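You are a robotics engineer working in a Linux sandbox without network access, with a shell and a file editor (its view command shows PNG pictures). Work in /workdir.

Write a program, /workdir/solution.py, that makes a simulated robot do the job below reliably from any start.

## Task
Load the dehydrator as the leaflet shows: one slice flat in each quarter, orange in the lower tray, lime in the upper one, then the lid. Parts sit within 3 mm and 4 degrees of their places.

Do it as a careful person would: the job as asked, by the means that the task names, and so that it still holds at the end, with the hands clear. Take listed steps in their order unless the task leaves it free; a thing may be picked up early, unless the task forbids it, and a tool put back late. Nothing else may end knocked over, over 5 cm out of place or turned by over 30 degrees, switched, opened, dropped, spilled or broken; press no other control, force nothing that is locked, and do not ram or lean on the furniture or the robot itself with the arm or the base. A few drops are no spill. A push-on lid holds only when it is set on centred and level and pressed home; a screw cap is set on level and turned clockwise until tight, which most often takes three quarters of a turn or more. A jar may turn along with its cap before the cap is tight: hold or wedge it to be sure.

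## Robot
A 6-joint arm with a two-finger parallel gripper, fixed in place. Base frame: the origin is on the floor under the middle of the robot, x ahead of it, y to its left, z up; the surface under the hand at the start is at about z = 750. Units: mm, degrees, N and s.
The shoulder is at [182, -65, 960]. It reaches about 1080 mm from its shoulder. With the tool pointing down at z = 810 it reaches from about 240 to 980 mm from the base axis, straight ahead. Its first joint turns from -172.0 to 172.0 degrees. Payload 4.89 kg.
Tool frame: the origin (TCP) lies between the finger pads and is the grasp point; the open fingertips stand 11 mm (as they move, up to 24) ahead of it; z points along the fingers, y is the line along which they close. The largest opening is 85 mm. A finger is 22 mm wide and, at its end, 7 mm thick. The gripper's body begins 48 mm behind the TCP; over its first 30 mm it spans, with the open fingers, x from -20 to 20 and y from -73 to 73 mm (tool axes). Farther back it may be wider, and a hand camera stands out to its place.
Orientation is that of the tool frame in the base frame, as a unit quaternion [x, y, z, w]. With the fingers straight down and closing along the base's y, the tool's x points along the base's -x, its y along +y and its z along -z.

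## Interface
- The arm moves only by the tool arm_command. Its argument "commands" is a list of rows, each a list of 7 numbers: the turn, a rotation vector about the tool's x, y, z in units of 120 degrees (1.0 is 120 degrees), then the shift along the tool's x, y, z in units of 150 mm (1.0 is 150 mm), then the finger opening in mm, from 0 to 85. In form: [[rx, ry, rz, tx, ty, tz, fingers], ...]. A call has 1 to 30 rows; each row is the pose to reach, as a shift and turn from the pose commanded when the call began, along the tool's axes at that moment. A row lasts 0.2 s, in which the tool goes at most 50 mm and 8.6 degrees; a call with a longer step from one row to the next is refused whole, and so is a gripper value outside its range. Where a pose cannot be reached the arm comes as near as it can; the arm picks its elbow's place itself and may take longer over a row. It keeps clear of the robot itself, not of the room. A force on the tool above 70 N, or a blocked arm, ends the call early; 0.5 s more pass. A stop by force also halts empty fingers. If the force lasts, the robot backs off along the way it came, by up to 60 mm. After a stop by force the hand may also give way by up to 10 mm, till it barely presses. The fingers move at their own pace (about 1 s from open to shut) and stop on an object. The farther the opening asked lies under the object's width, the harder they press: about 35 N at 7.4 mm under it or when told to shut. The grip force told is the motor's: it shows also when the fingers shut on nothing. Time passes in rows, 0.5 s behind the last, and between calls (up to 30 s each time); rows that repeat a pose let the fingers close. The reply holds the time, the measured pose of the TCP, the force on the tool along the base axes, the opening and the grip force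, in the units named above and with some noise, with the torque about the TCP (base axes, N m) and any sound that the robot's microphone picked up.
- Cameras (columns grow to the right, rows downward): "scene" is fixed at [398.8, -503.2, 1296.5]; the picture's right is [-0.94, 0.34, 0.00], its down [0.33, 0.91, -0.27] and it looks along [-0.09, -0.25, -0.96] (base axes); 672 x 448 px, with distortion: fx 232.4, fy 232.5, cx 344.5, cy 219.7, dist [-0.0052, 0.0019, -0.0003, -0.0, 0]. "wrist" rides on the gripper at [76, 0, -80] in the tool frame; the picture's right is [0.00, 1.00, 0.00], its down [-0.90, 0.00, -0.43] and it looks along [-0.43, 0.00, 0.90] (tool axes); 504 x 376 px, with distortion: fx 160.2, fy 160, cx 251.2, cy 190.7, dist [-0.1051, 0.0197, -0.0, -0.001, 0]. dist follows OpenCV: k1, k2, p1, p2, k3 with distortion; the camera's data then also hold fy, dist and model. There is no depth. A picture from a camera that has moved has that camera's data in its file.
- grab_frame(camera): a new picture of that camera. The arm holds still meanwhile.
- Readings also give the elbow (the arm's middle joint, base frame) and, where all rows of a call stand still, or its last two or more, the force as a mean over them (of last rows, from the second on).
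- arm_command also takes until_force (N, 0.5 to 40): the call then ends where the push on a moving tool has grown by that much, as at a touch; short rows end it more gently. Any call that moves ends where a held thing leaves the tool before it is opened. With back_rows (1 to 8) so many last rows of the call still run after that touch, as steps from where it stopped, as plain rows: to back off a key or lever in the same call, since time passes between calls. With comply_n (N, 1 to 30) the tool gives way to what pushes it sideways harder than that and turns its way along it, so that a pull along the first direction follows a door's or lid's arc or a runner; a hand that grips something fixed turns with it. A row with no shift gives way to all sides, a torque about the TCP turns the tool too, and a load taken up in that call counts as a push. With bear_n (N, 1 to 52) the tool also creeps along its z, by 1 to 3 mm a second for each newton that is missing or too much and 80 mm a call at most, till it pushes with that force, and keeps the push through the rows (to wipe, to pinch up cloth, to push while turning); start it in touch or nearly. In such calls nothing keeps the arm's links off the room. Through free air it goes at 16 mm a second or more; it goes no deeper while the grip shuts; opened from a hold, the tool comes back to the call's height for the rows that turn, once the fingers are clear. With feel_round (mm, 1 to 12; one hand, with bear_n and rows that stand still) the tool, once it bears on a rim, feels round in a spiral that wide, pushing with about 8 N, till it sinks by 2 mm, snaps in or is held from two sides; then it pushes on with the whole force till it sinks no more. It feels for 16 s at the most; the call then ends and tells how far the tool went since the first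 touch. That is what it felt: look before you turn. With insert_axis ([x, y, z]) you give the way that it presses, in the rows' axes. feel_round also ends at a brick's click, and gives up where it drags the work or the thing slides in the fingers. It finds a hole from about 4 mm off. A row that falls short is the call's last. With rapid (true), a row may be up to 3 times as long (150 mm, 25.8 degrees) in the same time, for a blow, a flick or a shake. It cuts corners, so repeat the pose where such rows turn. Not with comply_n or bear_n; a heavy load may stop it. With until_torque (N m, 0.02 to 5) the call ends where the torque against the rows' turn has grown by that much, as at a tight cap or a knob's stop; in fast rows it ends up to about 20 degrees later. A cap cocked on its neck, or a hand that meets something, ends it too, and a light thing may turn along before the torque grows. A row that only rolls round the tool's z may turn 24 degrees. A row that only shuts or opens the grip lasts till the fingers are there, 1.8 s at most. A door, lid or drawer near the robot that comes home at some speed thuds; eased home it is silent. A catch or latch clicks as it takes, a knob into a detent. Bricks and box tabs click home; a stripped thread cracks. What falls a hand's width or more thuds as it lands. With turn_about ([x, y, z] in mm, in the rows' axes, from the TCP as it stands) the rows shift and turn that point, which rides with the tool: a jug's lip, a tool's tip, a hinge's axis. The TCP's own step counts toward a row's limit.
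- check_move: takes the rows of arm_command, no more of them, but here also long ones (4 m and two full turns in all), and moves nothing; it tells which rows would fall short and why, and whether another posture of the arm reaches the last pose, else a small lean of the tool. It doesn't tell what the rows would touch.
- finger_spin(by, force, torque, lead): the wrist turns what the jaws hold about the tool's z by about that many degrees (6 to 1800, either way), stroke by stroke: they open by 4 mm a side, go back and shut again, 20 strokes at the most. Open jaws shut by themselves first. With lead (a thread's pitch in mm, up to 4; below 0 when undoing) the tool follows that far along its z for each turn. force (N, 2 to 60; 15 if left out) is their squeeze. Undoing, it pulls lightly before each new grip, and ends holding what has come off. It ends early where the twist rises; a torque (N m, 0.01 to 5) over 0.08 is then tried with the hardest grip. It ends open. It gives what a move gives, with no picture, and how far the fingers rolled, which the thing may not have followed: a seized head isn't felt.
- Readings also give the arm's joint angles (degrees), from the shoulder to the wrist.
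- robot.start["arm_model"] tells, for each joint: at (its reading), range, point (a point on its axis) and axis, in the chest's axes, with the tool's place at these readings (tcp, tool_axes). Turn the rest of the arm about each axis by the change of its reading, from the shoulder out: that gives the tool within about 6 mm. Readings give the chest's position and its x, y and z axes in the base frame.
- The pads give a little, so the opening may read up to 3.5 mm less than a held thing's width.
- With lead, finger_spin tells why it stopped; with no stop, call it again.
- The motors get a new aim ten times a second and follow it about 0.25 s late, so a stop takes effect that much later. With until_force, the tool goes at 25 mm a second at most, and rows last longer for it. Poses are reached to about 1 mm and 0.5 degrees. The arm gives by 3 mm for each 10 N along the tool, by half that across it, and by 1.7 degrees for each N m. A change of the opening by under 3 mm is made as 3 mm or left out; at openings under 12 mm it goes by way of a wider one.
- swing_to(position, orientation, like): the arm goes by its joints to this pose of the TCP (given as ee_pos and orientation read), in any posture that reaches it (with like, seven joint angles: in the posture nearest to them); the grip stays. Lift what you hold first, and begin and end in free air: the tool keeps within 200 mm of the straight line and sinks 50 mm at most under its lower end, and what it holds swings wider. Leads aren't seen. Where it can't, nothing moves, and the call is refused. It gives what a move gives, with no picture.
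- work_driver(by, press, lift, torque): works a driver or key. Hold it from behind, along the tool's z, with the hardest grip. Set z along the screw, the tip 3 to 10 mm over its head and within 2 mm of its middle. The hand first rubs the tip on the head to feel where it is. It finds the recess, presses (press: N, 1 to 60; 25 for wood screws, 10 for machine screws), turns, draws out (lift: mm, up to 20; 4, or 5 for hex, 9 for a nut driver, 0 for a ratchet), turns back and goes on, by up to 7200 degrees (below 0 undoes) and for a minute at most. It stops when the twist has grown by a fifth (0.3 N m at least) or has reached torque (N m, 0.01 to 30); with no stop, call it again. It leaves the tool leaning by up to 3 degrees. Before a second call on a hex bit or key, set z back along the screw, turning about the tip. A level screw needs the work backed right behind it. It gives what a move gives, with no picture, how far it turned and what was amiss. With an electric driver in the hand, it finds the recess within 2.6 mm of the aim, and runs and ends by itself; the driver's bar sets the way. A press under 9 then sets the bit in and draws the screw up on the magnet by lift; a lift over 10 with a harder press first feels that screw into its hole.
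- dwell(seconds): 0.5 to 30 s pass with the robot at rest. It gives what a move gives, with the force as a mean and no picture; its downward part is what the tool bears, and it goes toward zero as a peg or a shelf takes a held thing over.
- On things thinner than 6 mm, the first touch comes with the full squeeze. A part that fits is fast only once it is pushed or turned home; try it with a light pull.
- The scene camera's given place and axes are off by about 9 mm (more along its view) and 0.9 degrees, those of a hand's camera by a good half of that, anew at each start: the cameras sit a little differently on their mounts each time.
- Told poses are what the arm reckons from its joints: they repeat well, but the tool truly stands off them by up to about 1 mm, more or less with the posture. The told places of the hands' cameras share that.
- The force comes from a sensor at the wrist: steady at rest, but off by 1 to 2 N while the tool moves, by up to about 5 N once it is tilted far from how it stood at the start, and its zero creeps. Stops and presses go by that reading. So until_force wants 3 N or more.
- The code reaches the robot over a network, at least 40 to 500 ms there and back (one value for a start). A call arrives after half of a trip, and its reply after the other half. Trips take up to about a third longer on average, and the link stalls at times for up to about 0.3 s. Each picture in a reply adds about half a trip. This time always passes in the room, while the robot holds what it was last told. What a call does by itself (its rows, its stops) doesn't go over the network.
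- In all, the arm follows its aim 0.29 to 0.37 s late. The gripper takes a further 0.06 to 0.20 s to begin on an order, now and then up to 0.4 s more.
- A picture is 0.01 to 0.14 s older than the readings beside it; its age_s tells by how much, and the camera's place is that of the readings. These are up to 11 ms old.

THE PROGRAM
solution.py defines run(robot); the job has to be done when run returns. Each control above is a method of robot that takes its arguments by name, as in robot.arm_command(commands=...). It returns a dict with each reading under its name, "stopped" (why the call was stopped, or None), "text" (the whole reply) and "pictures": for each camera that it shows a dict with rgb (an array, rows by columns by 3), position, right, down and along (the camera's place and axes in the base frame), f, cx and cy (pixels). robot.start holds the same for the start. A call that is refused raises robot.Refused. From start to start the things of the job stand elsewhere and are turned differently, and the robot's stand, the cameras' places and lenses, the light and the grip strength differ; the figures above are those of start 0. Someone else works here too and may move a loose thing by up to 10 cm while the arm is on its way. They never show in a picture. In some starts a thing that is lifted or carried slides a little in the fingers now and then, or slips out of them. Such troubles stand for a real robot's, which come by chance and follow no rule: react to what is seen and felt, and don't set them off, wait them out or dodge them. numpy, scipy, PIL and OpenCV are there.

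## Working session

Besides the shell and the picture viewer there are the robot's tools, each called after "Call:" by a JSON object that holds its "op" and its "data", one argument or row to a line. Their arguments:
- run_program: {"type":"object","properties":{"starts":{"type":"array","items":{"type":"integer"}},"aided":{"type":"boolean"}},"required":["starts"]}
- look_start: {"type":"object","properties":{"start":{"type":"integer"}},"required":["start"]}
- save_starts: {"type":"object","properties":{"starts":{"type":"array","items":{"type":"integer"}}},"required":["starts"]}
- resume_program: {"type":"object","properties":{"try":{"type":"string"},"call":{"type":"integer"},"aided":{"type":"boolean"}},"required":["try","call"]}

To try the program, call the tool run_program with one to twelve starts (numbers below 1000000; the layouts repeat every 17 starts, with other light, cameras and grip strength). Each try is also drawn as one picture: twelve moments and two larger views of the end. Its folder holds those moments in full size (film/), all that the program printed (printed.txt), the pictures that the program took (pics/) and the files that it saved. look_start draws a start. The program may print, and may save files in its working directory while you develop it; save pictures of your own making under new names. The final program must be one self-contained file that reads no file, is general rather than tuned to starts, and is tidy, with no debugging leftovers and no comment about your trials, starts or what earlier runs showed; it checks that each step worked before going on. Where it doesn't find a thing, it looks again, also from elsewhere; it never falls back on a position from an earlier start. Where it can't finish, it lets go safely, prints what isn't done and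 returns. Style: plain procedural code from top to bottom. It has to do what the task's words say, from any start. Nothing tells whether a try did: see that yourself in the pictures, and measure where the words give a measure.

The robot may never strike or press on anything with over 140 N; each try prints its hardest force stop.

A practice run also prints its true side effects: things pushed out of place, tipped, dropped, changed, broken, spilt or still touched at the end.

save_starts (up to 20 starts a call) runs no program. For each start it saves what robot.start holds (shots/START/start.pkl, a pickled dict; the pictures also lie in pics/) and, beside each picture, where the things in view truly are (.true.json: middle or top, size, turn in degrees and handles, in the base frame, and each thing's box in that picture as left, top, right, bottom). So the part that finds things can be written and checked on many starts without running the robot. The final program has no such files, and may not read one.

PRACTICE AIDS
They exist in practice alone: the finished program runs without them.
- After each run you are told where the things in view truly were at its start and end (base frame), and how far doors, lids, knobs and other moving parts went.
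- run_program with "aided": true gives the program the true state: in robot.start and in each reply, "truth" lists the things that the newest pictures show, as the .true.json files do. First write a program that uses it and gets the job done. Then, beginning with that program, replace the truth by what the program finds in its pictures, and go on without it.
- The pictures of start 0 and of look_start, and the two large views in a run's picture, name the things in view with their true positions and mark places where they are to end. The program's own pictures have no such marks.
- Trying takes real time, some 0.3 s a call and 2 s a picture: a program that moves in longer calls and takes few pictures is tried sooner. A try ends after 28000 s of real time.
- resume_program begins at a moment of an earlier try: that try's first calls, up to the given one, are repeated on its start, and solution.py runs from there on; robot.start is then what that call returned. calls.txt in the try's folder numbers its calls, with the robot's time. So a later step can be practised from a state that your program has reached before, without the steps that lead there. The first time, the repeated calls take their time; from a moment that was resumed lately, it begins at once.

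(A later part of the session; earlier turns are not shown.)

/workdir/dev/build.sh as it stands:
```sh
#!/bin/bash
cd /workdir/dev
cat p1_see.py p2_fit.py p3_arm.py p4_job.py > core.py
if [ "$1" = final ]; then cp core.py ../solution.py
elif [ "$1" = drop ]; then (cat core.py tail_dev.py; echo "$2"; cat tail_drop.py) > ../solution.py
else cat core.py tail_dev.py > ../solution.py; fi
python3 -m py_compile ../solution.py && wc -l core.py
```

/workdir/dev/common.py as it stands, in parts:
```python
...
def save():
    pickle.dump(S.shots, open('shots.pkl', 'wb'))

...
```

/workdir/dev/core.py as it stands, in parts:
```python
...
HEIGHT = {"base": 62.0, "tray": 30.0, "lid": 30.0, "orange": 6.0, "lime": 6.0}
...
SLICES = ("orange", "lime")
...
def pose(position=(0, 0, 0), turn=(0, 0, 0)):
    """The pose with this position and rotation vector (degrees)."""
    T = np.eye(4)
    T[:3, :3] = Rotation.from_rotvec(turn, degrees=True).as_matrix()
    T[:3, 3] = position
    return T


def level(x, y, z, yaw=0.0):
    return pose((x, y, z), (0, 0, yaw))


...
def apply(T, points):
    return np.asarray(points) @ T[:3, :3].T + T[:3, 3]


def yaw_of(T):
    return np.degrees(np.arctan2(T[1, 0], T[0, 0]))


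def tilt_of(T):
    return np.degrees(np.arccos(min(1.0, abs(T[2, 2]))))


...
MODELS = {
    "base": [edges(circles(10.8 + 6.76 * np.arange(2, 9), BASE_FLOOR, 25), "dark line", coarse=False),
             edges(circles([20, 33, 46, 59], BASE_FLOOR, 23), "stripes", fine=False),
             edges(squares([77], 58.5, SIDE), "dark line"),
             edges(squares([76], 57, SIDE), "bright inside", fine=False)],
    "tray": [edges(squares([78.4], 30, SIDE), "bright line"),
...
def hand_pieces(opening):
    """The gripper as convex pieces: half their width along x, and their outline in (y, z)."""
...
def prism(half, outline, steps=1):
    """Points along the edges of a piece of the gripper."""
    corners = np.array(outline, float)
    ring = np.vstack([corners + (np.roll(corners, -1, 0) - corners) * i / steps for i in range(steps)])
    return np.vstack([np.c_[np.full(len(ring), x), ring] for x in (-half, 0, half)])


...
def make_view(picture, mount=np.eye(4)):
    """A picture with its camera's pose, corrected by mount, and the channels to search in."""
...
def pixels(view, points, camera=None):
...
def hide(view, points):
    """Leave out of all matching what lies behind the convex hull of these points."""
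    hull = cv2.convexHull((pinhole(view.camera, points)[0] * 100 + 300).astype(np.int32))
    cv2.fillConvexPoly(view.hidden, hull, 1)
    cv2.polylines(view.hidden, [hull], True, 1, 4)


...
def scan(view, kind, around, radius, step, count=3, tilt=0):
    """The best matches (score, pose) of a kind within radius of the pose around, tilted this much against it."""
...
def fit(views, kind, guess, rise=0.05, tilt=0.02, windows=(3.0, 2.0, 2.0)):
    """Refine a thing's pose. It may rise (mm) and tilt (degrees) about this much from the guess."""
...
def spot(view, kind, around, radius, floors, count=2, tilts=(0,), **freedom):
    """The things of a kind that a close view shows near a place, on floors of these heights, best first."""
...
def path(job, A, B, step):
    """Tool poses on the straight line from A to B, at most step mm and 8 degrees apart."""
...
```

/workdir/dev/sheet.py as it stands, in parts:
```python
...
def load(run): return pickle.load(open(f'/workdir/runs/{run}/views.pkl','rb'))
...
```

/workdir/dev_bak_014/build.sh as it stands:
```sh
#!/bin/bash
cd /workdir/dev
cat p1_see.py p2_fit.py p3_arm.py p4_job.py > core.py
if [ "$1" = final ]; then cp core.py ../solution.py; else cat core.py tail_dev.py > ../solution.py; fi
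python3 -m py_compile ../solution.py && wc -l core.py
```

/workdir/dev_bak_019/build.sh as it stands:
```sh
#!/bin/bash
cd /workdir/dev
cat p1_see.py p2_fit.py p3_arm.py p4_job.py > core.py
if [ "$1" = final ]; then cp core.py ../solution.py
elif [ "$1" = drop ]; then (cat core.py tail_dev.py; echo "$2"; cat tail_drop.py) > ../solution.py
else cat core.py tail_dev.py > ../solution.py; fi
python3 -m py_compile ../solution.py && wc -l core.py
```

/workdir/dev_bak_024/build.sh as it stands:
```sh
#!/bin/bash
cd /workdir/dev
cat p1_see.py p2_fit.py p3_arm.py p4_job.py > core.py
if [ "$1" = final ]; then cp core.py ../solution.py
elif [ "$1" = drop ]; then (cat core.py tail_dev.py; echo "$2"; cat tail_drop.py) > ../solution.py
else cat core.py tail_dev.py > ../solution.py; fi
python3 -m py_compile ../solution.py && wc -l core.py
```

Call:
{"op": "run_program", "data": {
  "starts": [73,74,75,76,77,78,79,80,81],
  "aided": false
}}

```text
start 73: the program ran to its end; ended at 529 s after 294 calls; force stops 0; side effects: none; picture: runs/028_start73/film.png
truly, at the start (base frame, mm): dehydrator base middle [416.0, -728.0, 781.0], turned -179.0 degrees; drying tray middle [618.0, -723.0, 765.0], turned -178.0 degrees; orange slice middle [714.0, -539.0, 767.0], turned -174.0 degrees; orange slice middle [649.0, -546.0, 767.0], turned -134.0 degrees; orange slice middle [585.0, -552.0, 767.0], turned -94.0 degrees; orange slice middle [520.0, -559.0, 767.0], turned -54.0 degrees; drying tray middle [225.0, -720.0, 765.0], turned 180.0 degrees; lime slice middle [333.0, -586.0, 767.0], turned 170.0 degrees; lime slice middle [269.0, -575.0, 767.0], turned -150.0 degrees; lime slice middle [205.0, -564.0, 767.0], turned -110.0 degrees; lime slice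 middle [141.0, -553.0, 767.0], turned -70.0 degrees; dehydrator lid middle [-16.0, -797.0, 765.0], turned 66.0 degrees; draining rack middle [237.0, -570.0, 757.0], turned 170.0 degrees
truly, at the end (base frame, mm): dehydrator lid middle [416.0, -729.0, 872.0], turned 91.0 degrees; leaflet middle [395.0, -939.0, 883.0], turned 178.0 degrees; draining rack middle [237.0, -570.0, 757.0], turned 170.0 degrees; draining rack middle [617.0, -549.0, 757.0], turned -174.0 degrees
At the lower tray: the tray is no longer where it was.
The dehydrator is loaded.

start 74: the program ran to its end; ended at 382 s after 264 calls; force stops 0; side effects: none; picture: runs/028_start74/film.png
truly, at the start (base frame, mm): dehydrator base middle [436.0, -715.0, 781.0], turned 178.0 degrees; drying tray middle [640.0, -722.0, 765.0], turned 178.0 degrees; orange slice middle [649.0, -548.0, 767.0], turned -172.0 degrees; orange slice middle [585.0, -557.0, 767.0], turned -132.0 degrees; orange slice middle [521.0, -566.0, 767.0], turned -92.0 degrees; orange slice middle [456.0, -575.0, 767.0], turned -52.0 degrees; drying tray middle [238.0, -695.0, 765.0], turned -172.0 degrees; lime slice middle [361.0, -559.0, 767.0], turned 180.0 degrees; lime slice middle [296.0, -559.0, 767.0], turned -140.0 degrees; lime slice middle [231.0, -559.0, 767.0], turned -100.0 degrees; lime slice middle [166.0, -559.0, 767.0], turned -60.0 degrees; dehydrator lid middle [5.0, -641.0, 765.0], turned 55.0 degrees; draining rack middle [553.0, -562.0, 757.0], turned -172.0 degrees; draining rack middle [263.0, -559.0, 757.0], turned 180.0 degrees
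truly, at the end (base frame, mm): dehydrator base middle [436.0, -715.0, 781.0], turned 178.0 degrees; drying tray middle [436.0, -716.0, 822.0], turned 178.0 degrees; drying tray middle [436.0, -716.0, 847.0], turned 178.0 degrees; dehydrator lid middle [436.0, -717.0, 872.0], turned 88.0 degrees; leaflet middle [393.0, -931.0, 883.0], turned -179.0 degrees; draining rack middle [265.0, -561.0, 757.0], turned 180.0 degrees; draining rack middle [553.0, -562.0, 757.0], turned -172.0 degrees
The dehydrator is loaded.

start 75: the program ran to its end; ended at 397 s after 282 calls; force stops 0; side effects: none; picture: runs/028_start75/film.png
truly, at the start (base frame, mm): dehydrator base middle [328.0, -768.0, 781.0], turned -175.0 degrees; drying tray middle [563.0, -767.0, 765.0], turned -179.0 degrees; orange slice middle [597.0, -591.0, 767.0], turned -175.0 degrees; orange slice middle [532.0, -597.0, 767.0], turned -135.0 degrees; orange slice middle [467.0, -602.0, 767.0], turned -95.0 degrees; orange slice middle [402.0, -608.0, 767.0], turned -55.0 degrees; drying tray middle [95.0, -777.0, 765.0], turned -171.0 degrees; lime slice middle [303.0, -622.0, 767.0], turned 168.0 degrees; lime slice middle [240.0, -608.0, 767.0], turned -152.0 degrees; lime slice middle [177.0, -594.0, 767.0], turned -112.0 degrees; lime slice middle [113.0, -580.0, 767.0], turned -72.0 degrees; dehydrator lid middle [-131.0, -715.0, 765.0], turned 61.0 degrees; draining rack middle [208.0, -601.0, 757.0], turned 168.0 degrees; draining rack middle [499.0, -600.0, 757.0], turned -175.0 degrees
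truly, at the end (base frame, mm): dehydrator base middle [328.0, -768.0, 781.0], turned -175.0 degrees; drying tray middle [327.0, -770.0, 822.0], turned -175.0 degrees; drying tray middle [327.0, -769.0, 847.0], turned -175.0 degrees; dehydrator lid middle [328.0, -769.0, 872.0], turned 94.0 degrees; leaflet middle [243.0, -989.0, 883.0], turned -180.0 degrees; draining rack middle [208.0, -601.0, 757.0], turned 168.0 degrees; draining rack middle [499.0, -600.0, 757.0], turned -175.0 degrees
At the lime slices: the lime slipped out of the fingers.
The dehydrator is loaded.

start 76: the program ran to its end; ended at 468 s after 271 calls; force stops 0; side effects: none; picture: runs/028_start76/film.png
truly, at the start (base frame, mm): dehydrator base middle [445.0, -731.0, 781.0], turned 174.0 degrees; drying tray middle [707.0, -710.0, 765.0], turned 95.0 degrees; orange slice middle [703.0, -558.0, 767.0], turned 179.0 degrees; orange slice middle [638.0, -557.0, 767.0], turned -141.0 degrees; orange slice middle [573.0, -556.0, 767.0], turned -101.0 degrees; orange slice middle [508.0, -554.0, 767.0], turned -61.0 degrees; drying tray middle [199.0, -708.0, 765.0], turned 10.0 degrees; lime slice middle [361.0, -563.0, 767.0], turned 179.0 degrees; lime slice middle [296.0, -562.0, 767.0], turned -141.0 degrees; lime slice middle [231.0, -560.0, 767.0], turned -101.0 degrees; lime slice middle [166.0, -559.0, 767.0], turned -61.0 degrees; dehydrator lid middle [-39.0, -682.0, 765.0], turned -158.0 degrees; draining rack middle [263.0, -561.0, 757.0], turned 179.0 degrees
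truly, at the end (base frame, mm): dehydrator base middle [445.0, -731.0, 781.0], turned 174.0 degrees; drying tray middle [444.0, -732.0, 822.0], turned 84.0 degrees; drying tray middle [444.0, -731.0, 847.0], turned -7.0 degrees; dehydrator lid middle [445.0, -732.0, 872.0], turned 173.0 degrees; leaflet middle [420.0, -941.0, 883.0], turned 180.0 degrees; draining rack middle [263.0, -561.0, 757.0], turned 179.0 degrees; draining rack middle [605.0, -556.0, 757.0], turned 179.0 degrees
The dehydrator is loaded.

start 77: the program ran to its end; ended at 377 s after 264 calls; force stops 0; side effects: none; picture: runs/028_start77/film.png
truly, at the start (base frame, mm): dehydrator base middle [432.0, -725.0, 781.0], turned -178.0 degrees; drying tray middle [640.0, -731.0, 765.0], turned -83.0 degrees; orange slice middle [715.0, -582.0, 767.0], turned 171.0 degrees; orange slice middle [650.0, -572.0, 767.0], turned -149.0 degrees; orange slice middle [586.0, -562.0, 767.0], turned -109.0 degrees; orange slice middle [522.0, -552.0, 767.0], turned -69.0 degrees; drying tray middle [218.0, -720.0, 765.0], turned -167.0 degrees; lime slice middle [377.0, -575.0, 767.0], turned 175.0 degrees; lime slice middle [312.0, -569.0, 767.0], turned -145.0 degrees; lime slice middle [247.0, -564.0, 767.0], turned -105.0 degrees; lime slice middle [182.0, -558.0, 767.0], turned -65.0 degrees; dehydrator lid middle [-28.0, -675.0, 765.0], turned 140.0 degrees; draining rack middle [279.0, -567.0, 757.0], turned 175.0 degrees; draining rack middle [618.0, -567.0, 757.0], turned 171.0 degrees
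truly, at the end (base frame, mm): dehydrator base middle [432.0, -725.0, 781.0], turned -178.0 degrees; drying tray middle [431.0, -726.0, 822.0], turned -88.0 degrees; drying tray middle [431.0, -727.0, 847.0], turned -178.0 degrees; dehydrator lid middle [432.0, -727.0, 872.0], turned -178.0 degrees; leaflet middle [420.0, -941.0, 883.0], turned 180.0 degrees; draining rack middle [279.0, -567.0, 757.0], turned 175.0 degrees; draining rack middle [618.0, -567.0, 757.0], turned 171.0 degrees
The dehydrator is loaded.

start 78: the program ran to its end; ended at 445 s after 267 calls; force stops 0; side effects: none; picture: runs/028_start78/film.png
truly, at the start (base frame, mm): dehydrator base middle [469.0, -780.0, 781.0], turned -179.0 degrees; drying tray middle [705.0, -789.0, 765.0], turned -177.0 degrees; orange slice middle [724.0, -630.0, 767.0], turned 169.0 degrees; orange slice middle [661.0, -618.0, 767.0], turned -151.0 degrees; orange slice middle [597.0, -606.0, 767.0], turned -111.0 degrees; orange slice middle [533.0, -594.0, 767.0], turned -71.0 degrees; drying tray middle [265.0, -764.0, 765.0], turned 177.0 degrees; lime slice middle [411.0, -628.0, 767.0], turned 175.0 degrees; lime slice middle [346.0, -622.0, 767.0], turned -145.0 degrees; lime slice middle [282.0, -616.0, 767.0], turned -105.0 degrees; lime slice middle [217.0, -611.0, 767.0], turned -65.0 degrees; dehydrator lid middle [38.0, -708.0, 765.0], turned -43.0 degrees
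truly, at the end (base frame, mm): dehydrator base middle [469.0, -780.0, 781.0], turned -179.0 degrees; drying tray middle [469.0, -782.0, 822.0], turned -179.0 degrees; drying tray middle [469.0, -782.0, 847.0], turned -179.0 degrees; dehydrator lid middle [469.0, -782.0, 872.0], turned 1.0 degrees; leaflet middle [469.0, -992.0, 883.0], turned 179.0 degrees; draining rack middle [313.0, -618.0, 757.0], turned 175.0 degrees; draining rack middle [629.0, -612.0, 757.0], turned 169.0 degrees
The dehydrator is loaded.

start 79: the program ran to its end; ended at 394 s after 265 calls; force stops 0; side effects: none; picture: runs/028_start79/film.png
truly, at the start (base frame, mm): dehydrator base middle [361.0, -721.0, 781.0], turned 176.0 degrees; drying tray middle [580.0, -721.0, 765.0], turned 167.0 degrees; orange slice middle [597.0, -575.0, 767.0], turned 167.0 degrees; orange slice middle [533.0, -559.0, 767.0], turned -153.0 degrees; orange slice middle [470.0, -544.0, 767.0], turned -113.0 degrees; orange slice middle [407.0, -529.0, 767.0], turned -73.0 degrees; drying tray middle [175.0, -720.0, 765.0], turned 180.0 degrees; lime slice middle [277.0, -542.0, 767.0], turned -175.0 degrees; lime slice middle [213.0, -547.0, 767.0], turned -135.0 degrees; lime slice middle [148.0, -553.0, 767.0], turned -95.0 degrees; lime slice middle [83.0, -559.0, 767.0], turned -55.0 degrees; dehydrator lid middle [-21.0, -745.0, 765.0], turned 101.0 degrees; draining rack middle [502.0, -552.0, 757.0], turned 167.0 degrees
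truly, at the end (base frame, mm): dehydrator base middle [361.0, -721.0, 781.0], turned 176.0 degrees; drying tray middle [361.0, -723.0, 822.0], turned 176.0 degrees; drying tray middle [360.0, -723.0, 847.0], turned 176.0 degrees; dehydrator lid middle [359.0, -723.0, 872.0], turned 86.0 degrees; leaflet middle [389.0, -939.0, 883.0], turned 179.0 degrees; draining rack middle [180.0, -550.0, 757.0], turned -175.0 degrees; draining rack middle [502.0, -552.0, 757.0], turned 167.0 degrees
The dehydrator is loaded.

start 80: the program ran to its end; ended at 292 s after 207 calls; force stops 0; side effects: none; picture: runs/028_start80/film.png
truly, at the start (base frame, mm): dehydrator base middle [423.0, -761.0, 781.0], turned -180.0 degrees; drying tray middle [613.0, -783.0, 765.0], turned 178.0 degrees; orange slice middle [680.0, -614.0, 767.0], turned 179.0 degrees; orange slice middle [615.0, -612.0, 767.0], turned -141.0 degrees; orange slice middle [550.0, -611.0, 767.0], turned -101.0 degrees; orange slice middle [485.0, -609.0, 767.0], turned -61.0 degrees; drying tray middle [194.0, -736.0, 765.0], turned 172.0 degrees; lime slice middle [387.0, -578.0, 767.0], turned 178.0 degrees; lime slice middle [322.0, -576.0, 767.0], turned -142.0 degrees; lime slice middle [257.0, -574.0, 767.0], turned -102.0 degrees; lime slice middle [192.0, -571.0, 767.0], turned -62.0 degrees; dehydrator lid middle [-23.0, -901.0, 765.0], turned 26.0 degrees; draining rack middle [290.0, -575.0, 757.0], turned 178.0 degrees
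truly, at the end (base frame, mm): dehydrator base middle [423.0, -761.0, 781.0], turned -180.0 degrees; drying tray middle [422.0, -765.0, 825.0], turned 179.0 degrees; orange slice middle [462.0, -807.0, 821.0], turned 132.0 degrees; orange slice middle [376.0, -803.0, 821.0], turned 178.0 degrees; orange slice middle [550.0, -611.0, 767.0], turned -101.0 degrees; orange slice middle [485.0, -609.0, 767.0], turned -61.0 degrees; drying tray middle [194.0, -736.0, 765.0], turned 172.0 degrees; lime slice middle [387.0, -578.0, 767.0], turned 178.0 degrees; lime slice middle [322.0, -576.0, 767.0], turned -142.0 degrees; lime slice middle [257.0, -574.0, 767.0], turned -102.0 degrees; lime slice middle [192.0, -571.0, 767.0], turned -62.0 degrees; dehydrator lid middle [-23.0, -901.0, 765.0], turned 26.0 degrees; draining rack middle [290.0, -575.0, 757.0], turned 178.0 degrees; draining rack middle [583.0, -611.0, 757.0], turned 179.0 degrees; leaflet middle [489.0, -992.0, 883.0], turned -178.0 degrees
At the lower tray: the tray slipped out of the fingers.
At the orange slices: the dehydrator was not found again.
At the orange slices: the dehydrator was not found again.
At the orange slices: the dehydrator was not found again.
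At the orange slices: the dehydrator was not found again.
At the orange slices: the dehydrator was not found again.
At the orange slices: the dehydrator was not found again.
At the orange slices: the dehydrator was not found again.
At the orange slices: the dehydrator was not found again.
Not done: the orange slices, the upper tray, the lime slices, the lid

start 81: the program ran to its end; ended at 427 s after 267 calls; force stops 0; side effects: none; picture: runs/028_start81/film.png
truly, at the start (base frame, mm): dehydrator base middle [372.0, -683.0, 781.0], turned -176.0 degrees; drying tray middle [590.0, -673.0, 765.0], turned -180.0 degrees; orange slice middle [656.0, -483.0, 767.0], turned -164.0 degrees; orange slice middle [593.0, -501.0, 767.0], turned -124.0 degrees; orange slice middle [531.0, -519.0, 767.0], turned -84.0 degrees; orange slice middle [468.0, -537.0, 767.0], turned -44.0 degrees; drying tray middle [180.0, -637.0, 765.0], turned 177.0 degrees; lime slice middle [274.0, -506.0, 767.0], turned 172.0 degrees; lime slice middle [210.0, -497.0, 767.0], turned -148.0 degrees; lime slice middle [145.0, -488.0, 767.0], turned -108.0 degrees; lime slice middle [81.0, -479.0, 767.0], turned -68.0 degrees; dehydrator lid middle [-64.0, -763.0, 765.0], turned -38.0 degrees; draining rack middle [178.0, -493.0, 757.0], turned 172.0 degrees
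truly, at the end (base frame, mm): dehydrator base middle [372.0, -683.0, 781.0], turned -176.0 degrees; drying tray middle [372.0, -684.0, 822.0], turned -176.0 degrees; drying tray middle [372.0, -684.0, 847.0], turned -176.0 degrees; dehydrator lid middle [372.0, -685.0, 872.0], turned 4.0 degrees; leaflet middle [370.0, -891.0, 883.0], turned 180.0 degrees; draining rack middle [178.0, -493.0, 757.0], turned 172.0 degrees; draining rack middle [562.0, -510.0, 757.0], turned -164.0 degrees
The dehydrator is loaded.
```

```bash
cd /workdir/dev; cat > t_80.py <<'E'
from core import *
import json,glob,os,sys
from PIL import Image
def pic(f):
    d=json.load(open(f[:-4]+'.json')); d['rgb']=np.array(Image.open(f).convert('RGB')); return d
C=np.eye(4); C[:3]=np.array([[0,1,0],[-0.9,0,-0.43],[-0.43,0,0.9],[76,0,-80]]).T
u,_,v=np.linalg.svd(C[:3,:3]); C[:3,:3]=u@v
for f in sorted(glob.glob('/workdir/runs/028_start80/pics/*wrist.png'))[7:36]:
    view=make_view(pic(f)); hand=view.told@np.linalg.inv(C)
    s=f"{os.path.basename(f)[:3]} hand {hand[:3,3].round()} y{yaw_of(hand):.0f} t{tilt_of(hand):.0f}"
    r=spot(view,'tray',level(423,-762,807),25,[803,807,811,815],1,rise=10,tilt=5)
    if r: b=r[0]; s+=f" | tray {b.pose[:3,3].round(1)} yaw {yaw_of(b.pose):.1f} n {np.degrees(b.pose[:2,2]).round(1)} q{b.quality:.2f}"
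    print(s)
E
python3 t_80.py; sed -n 20,110p ../runs/028_start80/calls.txt | awk '{printf "%s %s %s; ",$1,$2,substr($4,1,1)}'
```

```text
019 hand [ 378. -799. 1001.] y38 t0
021 hand [ 359. -746.  860.] y-17 t0
030 hand [ 434. -706.  920.] y-102 t0
034 hand [ 413. -766. 1021.] y83 t0
037 hand [ 402. -820.  919.] y68 t0
039 hand [ 548. -775.  881.] y-7 t8
043 hand [ 612. -784.  819.] y-12 t18
056 hand [ 364. -752.  892.] y-10 t0 | tray [ 430.  -759.1  807.3] yaw 0.5 n [-2.1 -0.1] q0.92
060 hand [ 432. -762.  878.] y0 t2 | tray [ 430.1 -760.1  806.7] yaw 0.4 n [-2.1 -0.4] q0.85
069 hand [ 425. -763.  868.] y-0 t0
076 hand [ 363. -761.  948.] y-1 t1 | tray [ 420.2 -758.9  804. ] yaw 0.6 n [-0.3 -0.4] q0.94
078 hand [ 363. -761.  944.] y-1 t1 | tray [ 420.2 -759.   804.6] yaw 0.5 n [-0.4 -0.5] q0.94
081 hand [ 619. -611.  881.] y-1 t0
083 hand [ 554. -537.  880.] y-1 t0 | tray [ 421.5 -760.3  802.6] yaw 0.4 n [-0.  -0.2] q0.55
086 hand [ 683. -614.  813.] y0 t0
095 hand [ 467. -804.  881.] y-44 t1 | tray [ 421.5 -757.6  802.1] yaw 0.5 n [-0.2 -0.6] q0.61
099 hand [ 465. -805.  837.] y-45 t1
104 hand [ 380. -719.  944.] y-45 t0 | tray [ 422.9 -757.9  804.4] yaw 0.6 n [-0.3 -0.3] q0.93
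106 hand [ 564. -581.  880.] y-30 t0 | tray [ 422.7 -759.5  802.9] yaw 0.6 n [-0.2  0. ] q0.72
109 hand [ 512. -495.  881.] y-30 t1
112 hand [ 619. -613.  812.] y-0 t0
120 hand [ 383. -802.  882.] y-45 t0 | tray [ 422.  -757.8  803.9] yaw 0.6 n [0.2 0.1] q0.69
125 hand [ 380. -802.  839.] y-45 t0 | tray [ 421.7 -758.8  803.7] yaw 0.5 n [-0.3 -0. ] q0.74
130 hand [ 380. -719.  943.] y-45 t0 | tray [ 422.9 -761.4  807.3] yaw -0.6 n [-0.1  1.6] q0.87
132 hand [ 381. -719.  944.] y-45 t0 | tray [ 423.  -761.5  806.7] yaw -0.6 n [-0.1  1.7] q0.89
134 hand [ 371. -757. 1058.] y-4 t0 | tray [ 420.9 -761.8  806.3] yaw -0.6 n [-0.   1.5] q0.91
136 hand [ 364. -760.  943.] y-5 t1 | tray [ 420.5 -762.3  806.8] yaw -0.6 n [-0.4  1.6] q0.89
138 hand [ 389. -729. 1088.] y-44 t0 | tray [ 423.8 -761.3  805.3] yaw -0.6 n [-0.3  1.8] q0.92
141 hand [ 380. -721.  944.] y-44 t0 | tray [ 422.9 -761.5  806.8] yaw -0.6 n [-0.3  1.7] q0.89
20 44.3 a; 21 49.4 a; 22 53.1 a; 23 53.3 g; 24 58.7 a; 25 60.1 a; 26 60.3 g; 27 64.8 a; 28 65.0 g; 29 68.3 a; 30 68.5 g; 31 70.6 a; 32 71.7 a; 33 71.9 g; 34 74.5 a; 35 75.6 a; 36 77.5 a; 37 79.3 a; 38 80.8 a; 39 83.4 a; 40 85.3 a; 41 86.4 a; 42 88.7 a; 43 88.9 g; 44 91.6 a; 45 92.7 a; 46 92.9 g; 47 96.5 a; 48 97.7 a; 49 99.6 a; 50 101.3 a; 51 102.5 a; 52 103.6 a; 53 103.8 g; 54 105.1 a; 55 107.9 a; 56 109.4 a; 57 111.3 a; 58 112.8 a; 59 113.0 g; 60 114.4 a; 61 114.6 g; 62 117.3 a; 63 117.6 g; 64 119.3 a; 65 119.5 g; 66 121.8 a; 67 123.1 a; 68 123.4 g; 69 126.2 a; 70 127.3 a; 71 128.8 a; 72 130.5 a; 73 132.2 a; 74 135.6 a; 75 135.7 g; 76 137.4 a; 77 140.7 a; 78 142.2 a; 79 142.4 g; 80 144.6 a; 81 146.4 a; 82 148.1 a; 83 148.3 g; 84 150.8 a; 85 151.1 g; 86 152.8 a; 87 153.1 g; 88 155.5 a; 89 156.9 a; 90 157.1 g; 91 159.7 a; 92 160.8 a; 93 163.0 a; 94 164.7 a; 95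 166.5 a; 96 170.0 a; 97 170.2 g; 98 171.7 a; 99 174.7 a; 100 176.2 a; 101 176.4 g; 102 178.5 a; 103 180.3 a; 104 181.8 a; 105 182.0 g; 106 183.5 a; 107 183.7 g; 108 186.2 a; 109 186.5 g; 110 188.1 a; 
```

```bash
cd /workdir/runs/028_start80; python3 -c "
from PIL import Image
W=Image.new('RGB',(756*2,564*2))
for i,k in enumerate([99,120,125,130]): W.paste(Image.open(f'pics/{k:03d}_wrist.png').resize((756,564),Image.LANCZOS),(756*(i%2),564*(i//2)))
W.save('/tmp/s80.png')"; ls pics | sed -n 1,400p | grep -E "^(12[0-9]|130)"; cat pics/125_wrist.json | head -c 700
```

```text
120_wrist.json
120_wrist.png
125_wrist.json
125_wrist.png
130_wrist.json
130_wrist.png
{"position": [433.4, -854.9, 919.8], "right": [-0.7049, -0.7093, 0.002], "down": [-0.6409, 0.6382, 0.4267], "along": [-0.3038, 0.2995, -0.9044], "f": 160.2, "cx": 251.2, "cy": 190.7, "fy": 160.0, "dist": [-0.1051, 0.0197, -0.0, -0.001, 0], "model": "radial", "age_s": 0.043}
```

View /tmp/s80.png

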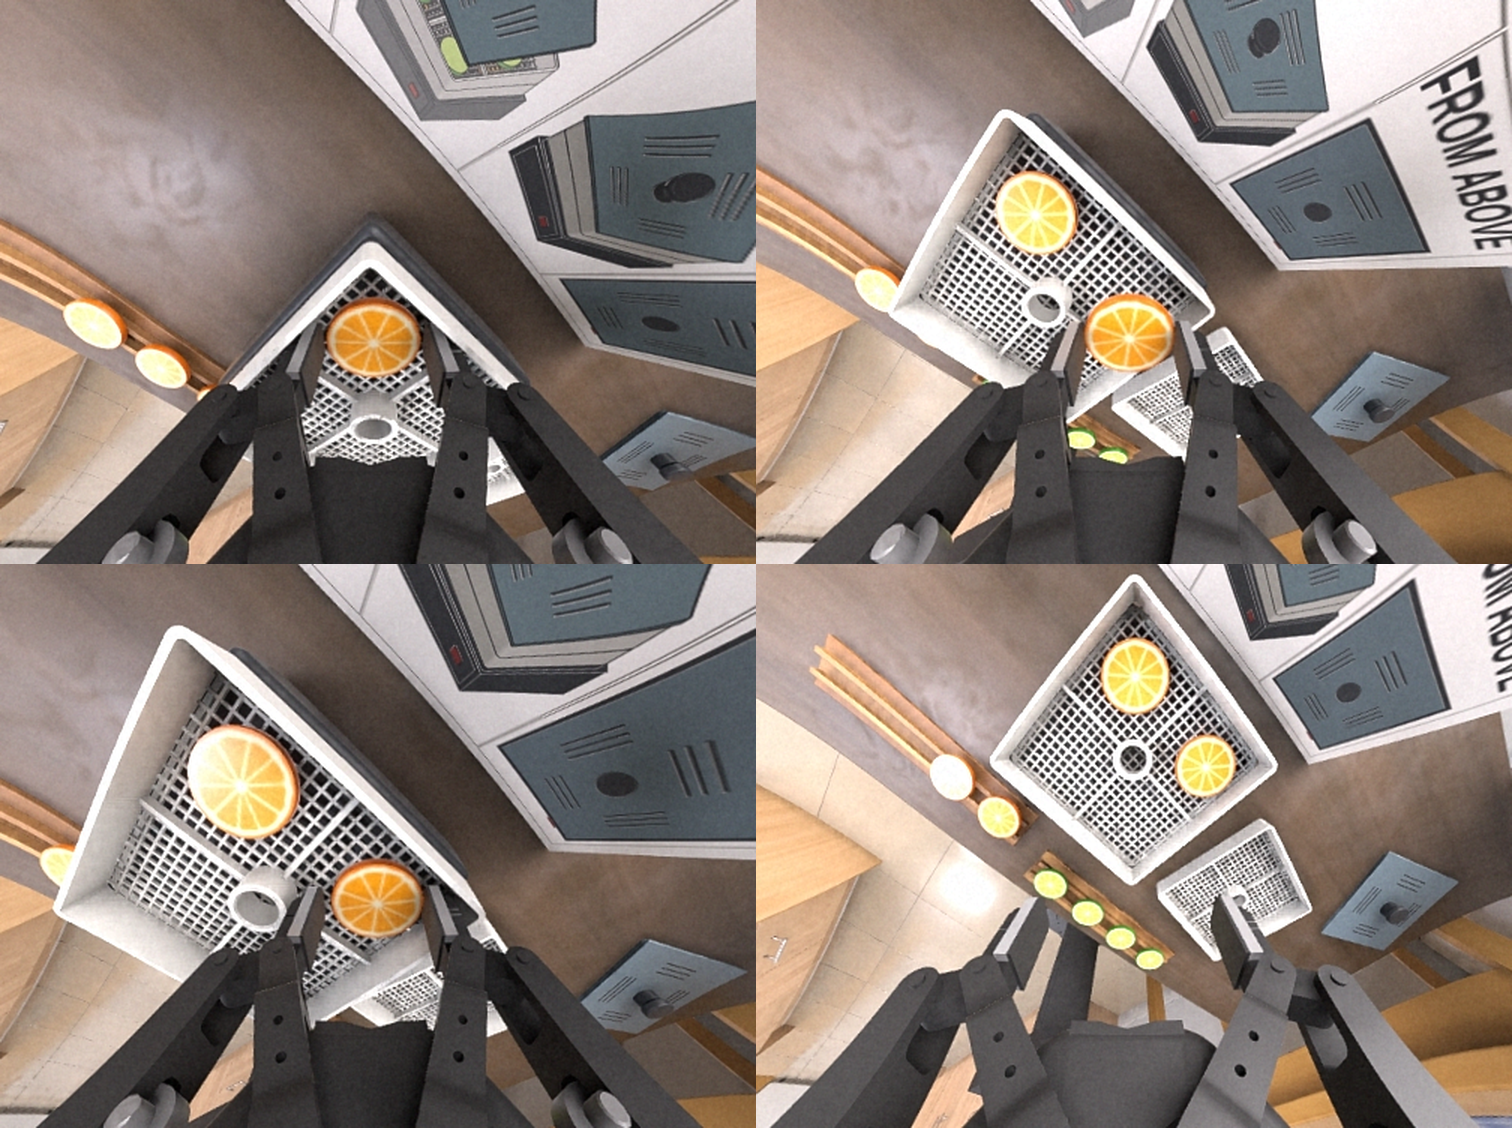

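```bash
cd /workdir; cat > solution.py <<'E'
def run(robot):
    s = robot.start
    print({k: s.get(k) for k in ("clock", "ee_pos", "orientation", "wrist_force", "gripper_width", "grip_force", "joint angles", "stopped")})
    r = robot.dwell(seconds=0.5)
    print(r["text"][:600])
    r = robot.grab_frame(camera="wrist")
    print([(t["name"], t["centre"], t.get("yaw"), t.get("tilt")) for t in r["truth"] if t["centre"][2] > 800 and "leaf" not in t["name"]])
E
```

```text
(no output)
```

Call:
{"op": "resume_program", "data": {
  "try": "028_start80",
  "call": 100,
  "aided": true
}}

```text
start 80: the program ran to its end; ended at 178 s after 2 calls; force stops 0; side effects: dryer tray1 is still touched; picture: runs/029_start80/film.png
truly, at the start (base frame, mm): dehydrator base middle [423.0, -761.0, 781.0], turned -180.0 degrees; drying tray middle [613.0, -783.0, 765.0], turned 178.0 degrees; orange slice middle [680.0, -614.0, 767.0], turned 179.0 degrees; orange slice middle [615.0, -612.0, 767.0], turned -141.0 degrees; orange slice middle [550.0, -611.0, 767.0], turned -101.0 degrees; orange slice middle [485.0, -609.0, 767.0], turned -61.0 degrees; drying tray middle [194.0, -736.0, 765.0], turned 172.0 degrees; lime slice middle [387.0, -578.0, 767.0], turned 178.0 degrees; lime slice middle [322.0, -576.0, 767.0], turned -142.0 degrees; lime slice middle [257.0, -574.0, 767.0], turned -102.0 degrees; lime slice middle [192.0, -571.0, 767.0], turned -62.0 degrees; dehydrator lid middle [-23.0, -901.0, 765.0], turned 26.0 degrees; draining rack middle [290.0, -575.0, 757.0], turned 178.0 degrees
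truly, at the end (base frame, mm): dehydrator base middle [423.0, -761.0, 781.0], turned -180.0 degrees; drying tray middle [422.0, -763.0, 822.0], turned -180.0 degrees; orange slice middle [463.0, -805.0, 817.0], turned 134.0 degrees; orange slice middle [376.0, -802.0, 817.0], turned 180.0 degrees; orange slice middle [550.0, -611.0, 767.0], turned -101.0 degrees; orange slice middle [485.0, -609.0, 767.0], turned -61.0 degrees; drying tray middle [194.0, -736.0, 765.0], turned 172.0 degrees; lime slice middle [387.0, -578.0, 767.0], turned 178.0 degrees; lime slice middle [322.0, -576.0, 767.0], turned -142.0 degrees; lime slice middle [257.0, -574.0, 767.0], turned -102.0 degrees; lime slice middle [192.0, -571.0, 767.0], turned -62.0 degrees; dehydrator lid middle [-23.0, -901.0, 765.0], turned 26.0 degrees; leaflet middle [489.0, -992.0, 883.0], turned -178.0 degrees; draining rack middle [290.0, -575.0, 757.0], turned 178.0 degrees; draining rack middle [583.0, -611.0, 757.0], turned 179.0 degrees
{'clock': 176.2, 'ee_pos': [378.0, -800.9, 837.3], 'orientation': [0.924, -0.382, 0.001, 0.001], 'wrist_force': [2.6, 0.7, -0.7], 'gripper_width': 53.5, 'grip_force': 0.0, 'joint angles': [-77.3, 60.3, 0.0, 43.2, 103.7, 90.0, 147.6], 'stopped': None}
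clock: 177.4
ee_pos: [378.0, -800.9, 837.3]
orientation: [0.924, -0.382, 0.001, 0.001]
wrist_force: [2.5, 0.5, -0.6]
mean force: [2.7, 0.43, -0.52]
moment: [0.02, -0.07, 0.05]
gripper_width: 53.5
grip_force: 0.1
joint angles: [-77.3, 60.3, 0.0, 43.2, 103.7, 90.0, 147.6]
elbow: [148.1, -359.0, 1169.9]
chest position: [0.3, -0.1, 959.9]
chest axes: [[1.0, 0.0, -0.0001], [0.0, 1.0, 0.0], [0.0001, 0.0, 1.0]]
[('drying tray', [422.0, -763.0, 822.0], -180.0, 0), ('orange slice', [463.0, -805.0, 817.0], 134.0, 0), ('orange slice', [376.0, -802.0, 817.0], 180.0, 0)]
```

Call:
{"op": "resume_program", "data": {
  "try": "028_start80",
  "call": 102,
  "aided": true
}}

```text
start 80: the program ran to its end; ended at 180 s after 2 calls; force stops 0; side effects: none; picture: runs/030_start80/film.png
truly, at the start (base frame, mm): dehydrator base middle [423.0, -761.0, 781.0], turned -180.0 degrees; drying tray middle [613.0, -783.0, 765.0], turned 178.0 degrees; orange slice middle [680.0, -614.0, 767.0], turned 179.0 degrees; orange slice middle [615.0, -612.0, 767.0], turned -141.0 degrees; orange slice middle [550.0, -611.0, 767.0], turned -101.0 degrees; orange slice middle [485.0, -609.0, 767.0], turned -61.0 degrees; drying tray middle [194.0, -736.0, 765.0], turned 172.0 degrees; lime slice middle [387.0, -578.0, 767.0], turned 178.0 degrees; lime slice middle [322.0, -576.0, 767.0], turned -142.0 degrees; lime slice middle [257.0, -574.0, 767.0], turned -102.0 degrees; lime slice middle [192.0, -571.0, 767.0], turned -62.0 degrees; dehydrator lid middle [-23.0, -901.0, 765.0], turned 26.0 degrees; draining rack middle [290.0, -575.0, 757.0], turned 178.0 degrees
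truly, at the end (base frame, mm): dehydrator base middle [423.0, -761.0, 781.0], turned -180.0 degrees; drying tray middle [422.0, -765.0, 825.0], turned 179.0 degrees; orange slice middle [462.0, -807.0, 821.0], turned 132.0 degrees; orange slice middle [376.0, -803.0, 821.0], turned 178.0 degrees; orange slice middle [550.0, -611.0, 767.0], turned -101.0 degrees; orange slice middle [485.0, -609.0, 767.0], turned -61.0 degrees; drying tray middle [194.0, -736.0, 765.0], turned 172.0 degrees; lime slice middle [387.0, -578.0, 767.0], turned 178.0 degrees; lime slice middle [322.0, -576.0, 767.0], turned -142.0 degrees; lime slice middle [257.0, -574.0, 767.0], turned -102.0 degrees; lime slice middle [192.0, -571.0, 767.0], turned -62.0 degrees; dehydrator lid middle [-23.0, -901.0, 765.0], turned 26.0 degrees; leaflet middle [489.0, -992.0, 883.0], turned -178.0 degrees; draining rack middle [290.0, -575.0, 757.0], turned 178.0 degrees; draining rack middle [583.0, -611.0, 757.0], turned 179.0 degrees
{'clock': 178.5, 'ee_pos': [377.0, -801.5, 866.0], 'orientation': [0.924, -0.382, 0.001, 0.001], 'wrist_force': [0.1, 0.3, -0.1], 'gripper_width': 54.5, 'grip_force': 0.1, 'joint angles': [-77.4, 59.2, 0.0, 41.1, 100.5, 90.0, 147.5], 'stopped': None}
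clock: 179.7
ee_pos: [377.1, -801.5, 865.9]
orientation: [0.924, -0.382, 0.001, 0.001]
wrist_force: [0.2, 0.1, -0.3]
mean force: [0.23, 0.16, -0.2]
moment: [0.0, 0.02, -0.01]
gripper_width: 54.5
grip_force: 0.1
joint angles: [-77.4, 59.2, 0.0, 41.1, 100.5, 90.0, 147.5]
elbow: [147.0, -354.8, 1178.0]
chest position: [0.2, -0.1, 959.9]
chest axes: [[1.0, 0.0, 0.0], [0.0, 1.0, 0.0], [0.0, 0.0, 1.0]]
[('drying tray', [422.0, -765.0, 825.0], 179.0, 2), ('orange slice', [462.0, -807.0, 821.0], 132.0, 2), ('orange slice', [376.0, -803.0, 821.0], 178.0, 2)]
```

```bash
cd /workdir/dev; ./build.sh
```

```text
1243 core.py
```

Call:
{"op": "run_program", "data": {
  "starts": [80],
  "aided": true
}}

```text
start 80: the program ran to its end; ended at 461 s after 295 calls; force stops 0; side effects: none; picture: runs/031_start80/film.png
truly, at the start (base frame, mm): dehydrator base middle [423.0, -761.0, 781.0], turned -180.0 degrees; drying tray middle [613.0, -783.0, 765.0], turned 178.0 degrees; orange slice middle [680.0, -614.0, 767.0], turned 179.0 degrees; orange slice middle [615.0, -612.0, 767.0], turned -141.0 degrees; orange slice middle [550.0, -611.0, 767.0], turned -101.0 degrees; orange slice middle [485.0, -609.0, 767.0], turned -61.0 degrees; drying tray middle [194.0, -736.0, 765.0], turned 172.0 degrees; lime slice middle [387.0, -578.0, 767.0], turned 178.0 degrees; lime slice middle [322.0, -576.0, 767.0], turned -142.0 degrees; lime slice middle [257.0, -574.0, 767.0], turned -102.0 degrees; lime slice middle [192.0, -571.0, 767.0], turned -62.0 degrees; dehydrator lid middle [-23.0, -901.0, 765.0], turned 26.0 degrees; draining rack middle [290.0, -575.0, 757.0], turned 178.0 degrees
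truly, at the end (base frame, mm): dehydrator base middle [423.0, -761.0, 781.0], turned -180.0 degrees; drying tray middle [422.0, -763.0, 822.0], turned -180.0 degrees; drying tray middle [422.0, -764.0, 847.0], turned -180.0 degrees; dehydrator lid middle [422.0, -763.0, 872.0], turned 90.0 degrees; leaflet middle [489.0, -992.0, 883.0], turned -178.0 degrees; draining rack middle [290.0, -575.0, 757.0], turned 178.0 degrees; draining rack middle [583.0, -611.0, 757.0], turned 179.0 degrees
The dehydrator is loaded.
```

```bash
cd /workdir/dev; grep -E "calibrate|add_part" ../runs/031_start80/log.txt | cut -c1-250 | head -2; cat > t_80b.py <<'E'
from core import *
import core, json, pickle
from PIL import Image
def pic(f):
    d=json.load(open(f[:-4]+'.json')); d['rgb']=np.array(Image.open(f).convert('RGB')); return d
V=pickle.load(open('../runs/031_start80/views.pkl','rb'))
v=V[20]; C=np.linalg.inv(v['hand'])@make_view(v['picture']).told; mount=v['mount']
f=lambda T:f"({T[0,3]:.1f},{T[1,3]:.1f},{T[2,3]:.1f} y{yaw_of(T):.1f} t{tilt_of(T):.1f})"
def V_(n,w):
    view=make_view(pic(f'/workdir/runs/028_start80/pics/{n:03d}_wrist.png'),mount); hand=view.told@np.linalg.inv(C)
    for half,outline in hand_pieces(w): hide(view,apply(hand,prism(half,outline)))
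    return view,hand
view,_=V_(104,85); top=fit([view],'tray',level(422.5,-762.5,807)).pose; print('top',f(top))
for n,w in ((95,49),(99,54.5),(120,49),(125,53.5)):
    view,hand=V_(n,w)
    t=fit([view],'tray',top,rise=1.5); s=spot(view,'tray',top,110,[top[2,3]],1,rise=1.5)
    print(n,'hand',f(hand),'tray',f(t.pose),round(t.quality,2),[(f(x.pose),round(x.quality,2)) for x in s])
    if w==49:
        g=level(*hand[:2,3],hand[2,3]-18.9)
        th=fit([view],'orange',g,rise=0.5,tilt=6); print('   slice',f(th.pose),round(th.quality,2),(np.linalg.inv(hand)@th.pose)[:3,3].round(1))
        for sc,T in scan(view,'orange',g,15,1.0,1):
            th=fit([view],'orange',T,rise=0.5,tilt=6); print('   scan',f(th.pose),round(th.quality,2),(np.linalg.inv(hand)@th.pose)[:3,3].round(1))
    else:
        g=top@level(41 if n==99 else -41,-41,7)
        th=fit([view],'orange',g,windows=(4.,2.,2.)); print('   placed',f(th.pose),round(th.quality,2))
E
python3 t_80b.py
```

```text
[23 52s] calibrate [] -> None mount [ 2.3 -2.2 -3.7] [-0.19  0.01  0.4 ] table 749.0 [base(423.5,-762.6,749.0 y0.0 t0.0)q0.95]
[46 91s] add_part [tray] -> None 
top (422.9,-762.0,807.0 y0.2 t0.0)
95 hand (465.0,-803.6,879.2 y-44.5 t0.6) tray (422.5,-761.7,805.4 y0.3 t0.0) 0.65 [('(422.6,-772.6,805.9 y0.2 t0.0)', np.float64(0.56))]
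   slice (466.4,-802.0,860.3 y-0.0 t3.6) 0.88 [-0.  -2.2 18.9]
   scan (466.4,-802.0,860.3 y-0.1 t3.7) 0.84 [-0.  -2.2 18.9]
99 hand (463.1,-804.5,834.5 y-45.0 t0.6) tray (422.1,-761.5,805.3 y0.2 t0.0) 0.64 [('(422.1,-761.5,805.3 y0.2 t0.0)', np.float64(0.66))]
   placed (464.4,-804.2,814.0 y0.2 t0.0) 0.74
120 hand (381.3,-801.9,879.7 y-45.1 t0.0) tray (422.8,-761.8,806.3 y0.2 t0.0) 0.72 [('(422.8,-761.8,806.3 y0.2 t0.0)', np.float64(0.73))]
   slice (384.9,-801.9,860.7 y-0.2 t7.5) 0.59 [ 2.6 -2.6 19. ]
   scan (387.6,-806.6,860.7 y0.0 t3.4) 0.75 [ 7.8 -1.2 19. ]
125 hand (377.7,-801.3,837.4 y-44.9 t0.0) tray (422.6,-762.9,806.2 y0.1 t0.0) 0.8 [('(422.6,-763.0,806.2 y0.1 t0.0)', np.float64(0.8))]
   placed (377.3,-802.6,814.0 y0.2 t0.0) 0.86
```

```bash
cd /workdir/dev; cat >> t_80b.py <<'E'
tiles=[]
for n,w in ((95,49),(120,49),(125,53.5)):
    view,hand=V_(n,w); K=5; x0,y0=195,175
    im=cv2.resize(view.rgb[y0:y0+100,x0:x0+115].astype(np.uint8),None,fx=K,fy=K,interpolation=cv2.INTER_CUBIC)
    g=level(*hand[:2,3],hand[2,3]-18.9)
    for p in pixels(view,apply(g,MODELS['orange'][0].points)): cv2.circle(im,tuple(((p-[x0,y0]+.5)*K).astype(int)),2,(0,0,255),-1)
    tiles.append(im)
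cv2.imwrite('/tmp/s80.png',np.hstack(tiles)[...,::-1])
E
python3 t_80b.py >/dev/null
```

```text
(no output)
```

View /tmp/s80.png

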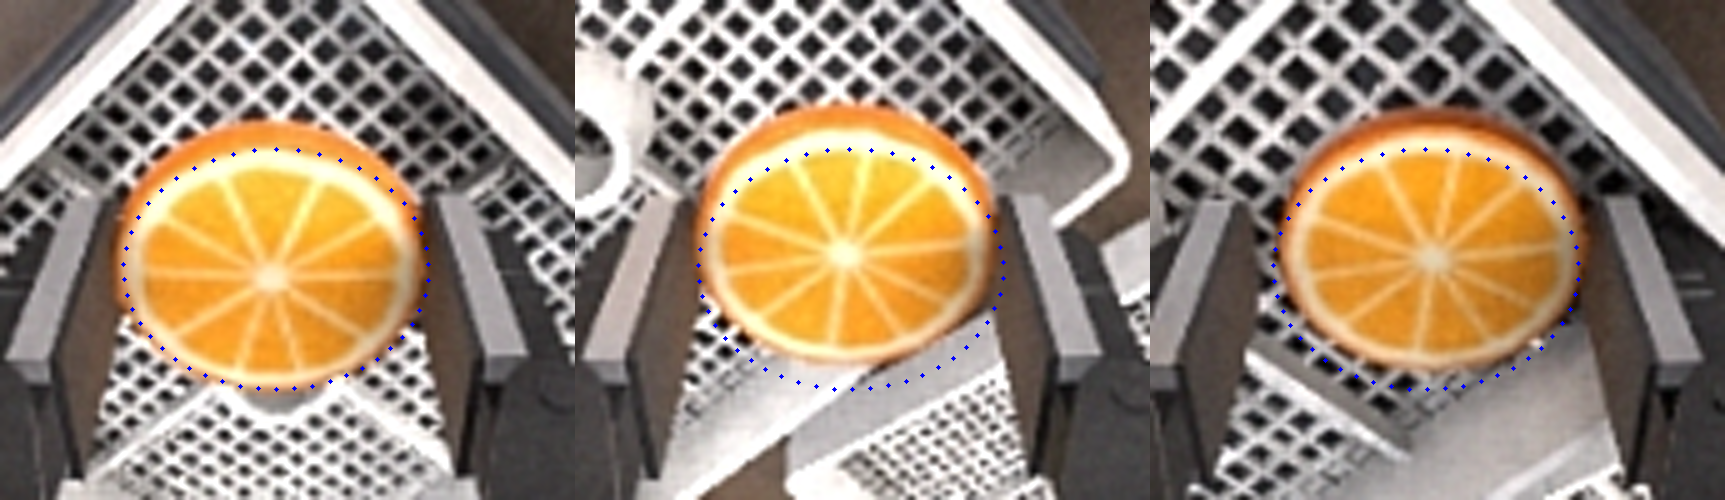

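```bash
cd /workdir/dev; cat > t_slide.py <<'E'
from core import *
import pickle,glob
rows=[]
for f in sorted(glob.glob('../runs/0*/views.pkl')):
    try: V=pickle.load(open(f,'rb'))
    except Exception: continue
    for i,v in enumerate(V):
        if not v.get('held') or not v.get('truth'): continue
        kind,P=v['held']; T=v['hand']@P; c=apply(T,(0,0,HEIGHT[kind]/2))
        c2=[np.array(t['centre'],float) for t in v['truth'] if kind in t['name'] and 'centre' in t]
        if not c2: continue
        t=min(c2,key=lambda p:np.linalg.norm(p-c)); d=t-c
        if np.linalg.norm(d)>25: continue
        H=v['hand']; x=H[:3,0]*[1,1,0]; x/=np.linalg.norm(x); y=np.cross([0,0,-1],x)
        rows.append((f.split('/')[2],i,kind,d@x,d@y,d[2],tilt_of(H)))
for grp in (SLICES,('tray','lid')):
    R=[r for r in rows if r[2] in grp]; A=np.array([r[3:6] for r in R]); m=np.median(A,0)
    print(grp,len(R),'median',m.round(1),'mad sd',(1.48*np.median(abs(A-m),0)).round(2))
    for r in R:
        if abs(r[3]-m[0])>2.2 or abs(r[5]-m[2])>2.8: print('  ',r[0],r[1],r[2],np.round(r[3:],1))
E
python3 t_slide.py
```

```text
('orange', 'lime') 662 median [-0.2 -0.   0.3] mad sd [1.1  0.59 0.65]
   013_start5 33 orange [-2.7 -0.2  0.3  0.2]
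   014_start17 33 orange [-0.7  0.1 -4.   0.3]
   014_start17 47 lime [-0.7  0.4 -4.1  0.3]
   016_start36 98 lime [-1.  -1.2 -4.4  5.8]
   023_start50 72 lime [ 1.3  0.1 -3.5  7.9]
   023_start57 72 lime [ 1.1  0.3 -2.9  0.3]
   024_start59 75 lime [ 0.1  0.3 -3.2  7.6]
   024_start60 26 orange [-2.6  0.1  0.6  0.2]
   024_start60 82 lime [-2.4 -0.4  0.6  0.2]
   025_start55 107 orange [-1.2  0.1 -3.   0.3]
('tray', 'lid') 246 median [-0.1  0.  -0.2] mad sd [1.19 0.55 0.69]
   024_start60 88 lid [-2.6  0.4  0.8  0.3]
   031_start80 76 lid [ -1.5   0.2 -11.7   6. ]
   031_start80 77 lid [-1.6 -0.5 -7.4 10.5]
   031_start80 78 lid [-2.4 -0.7 -6.3 15.6]
```

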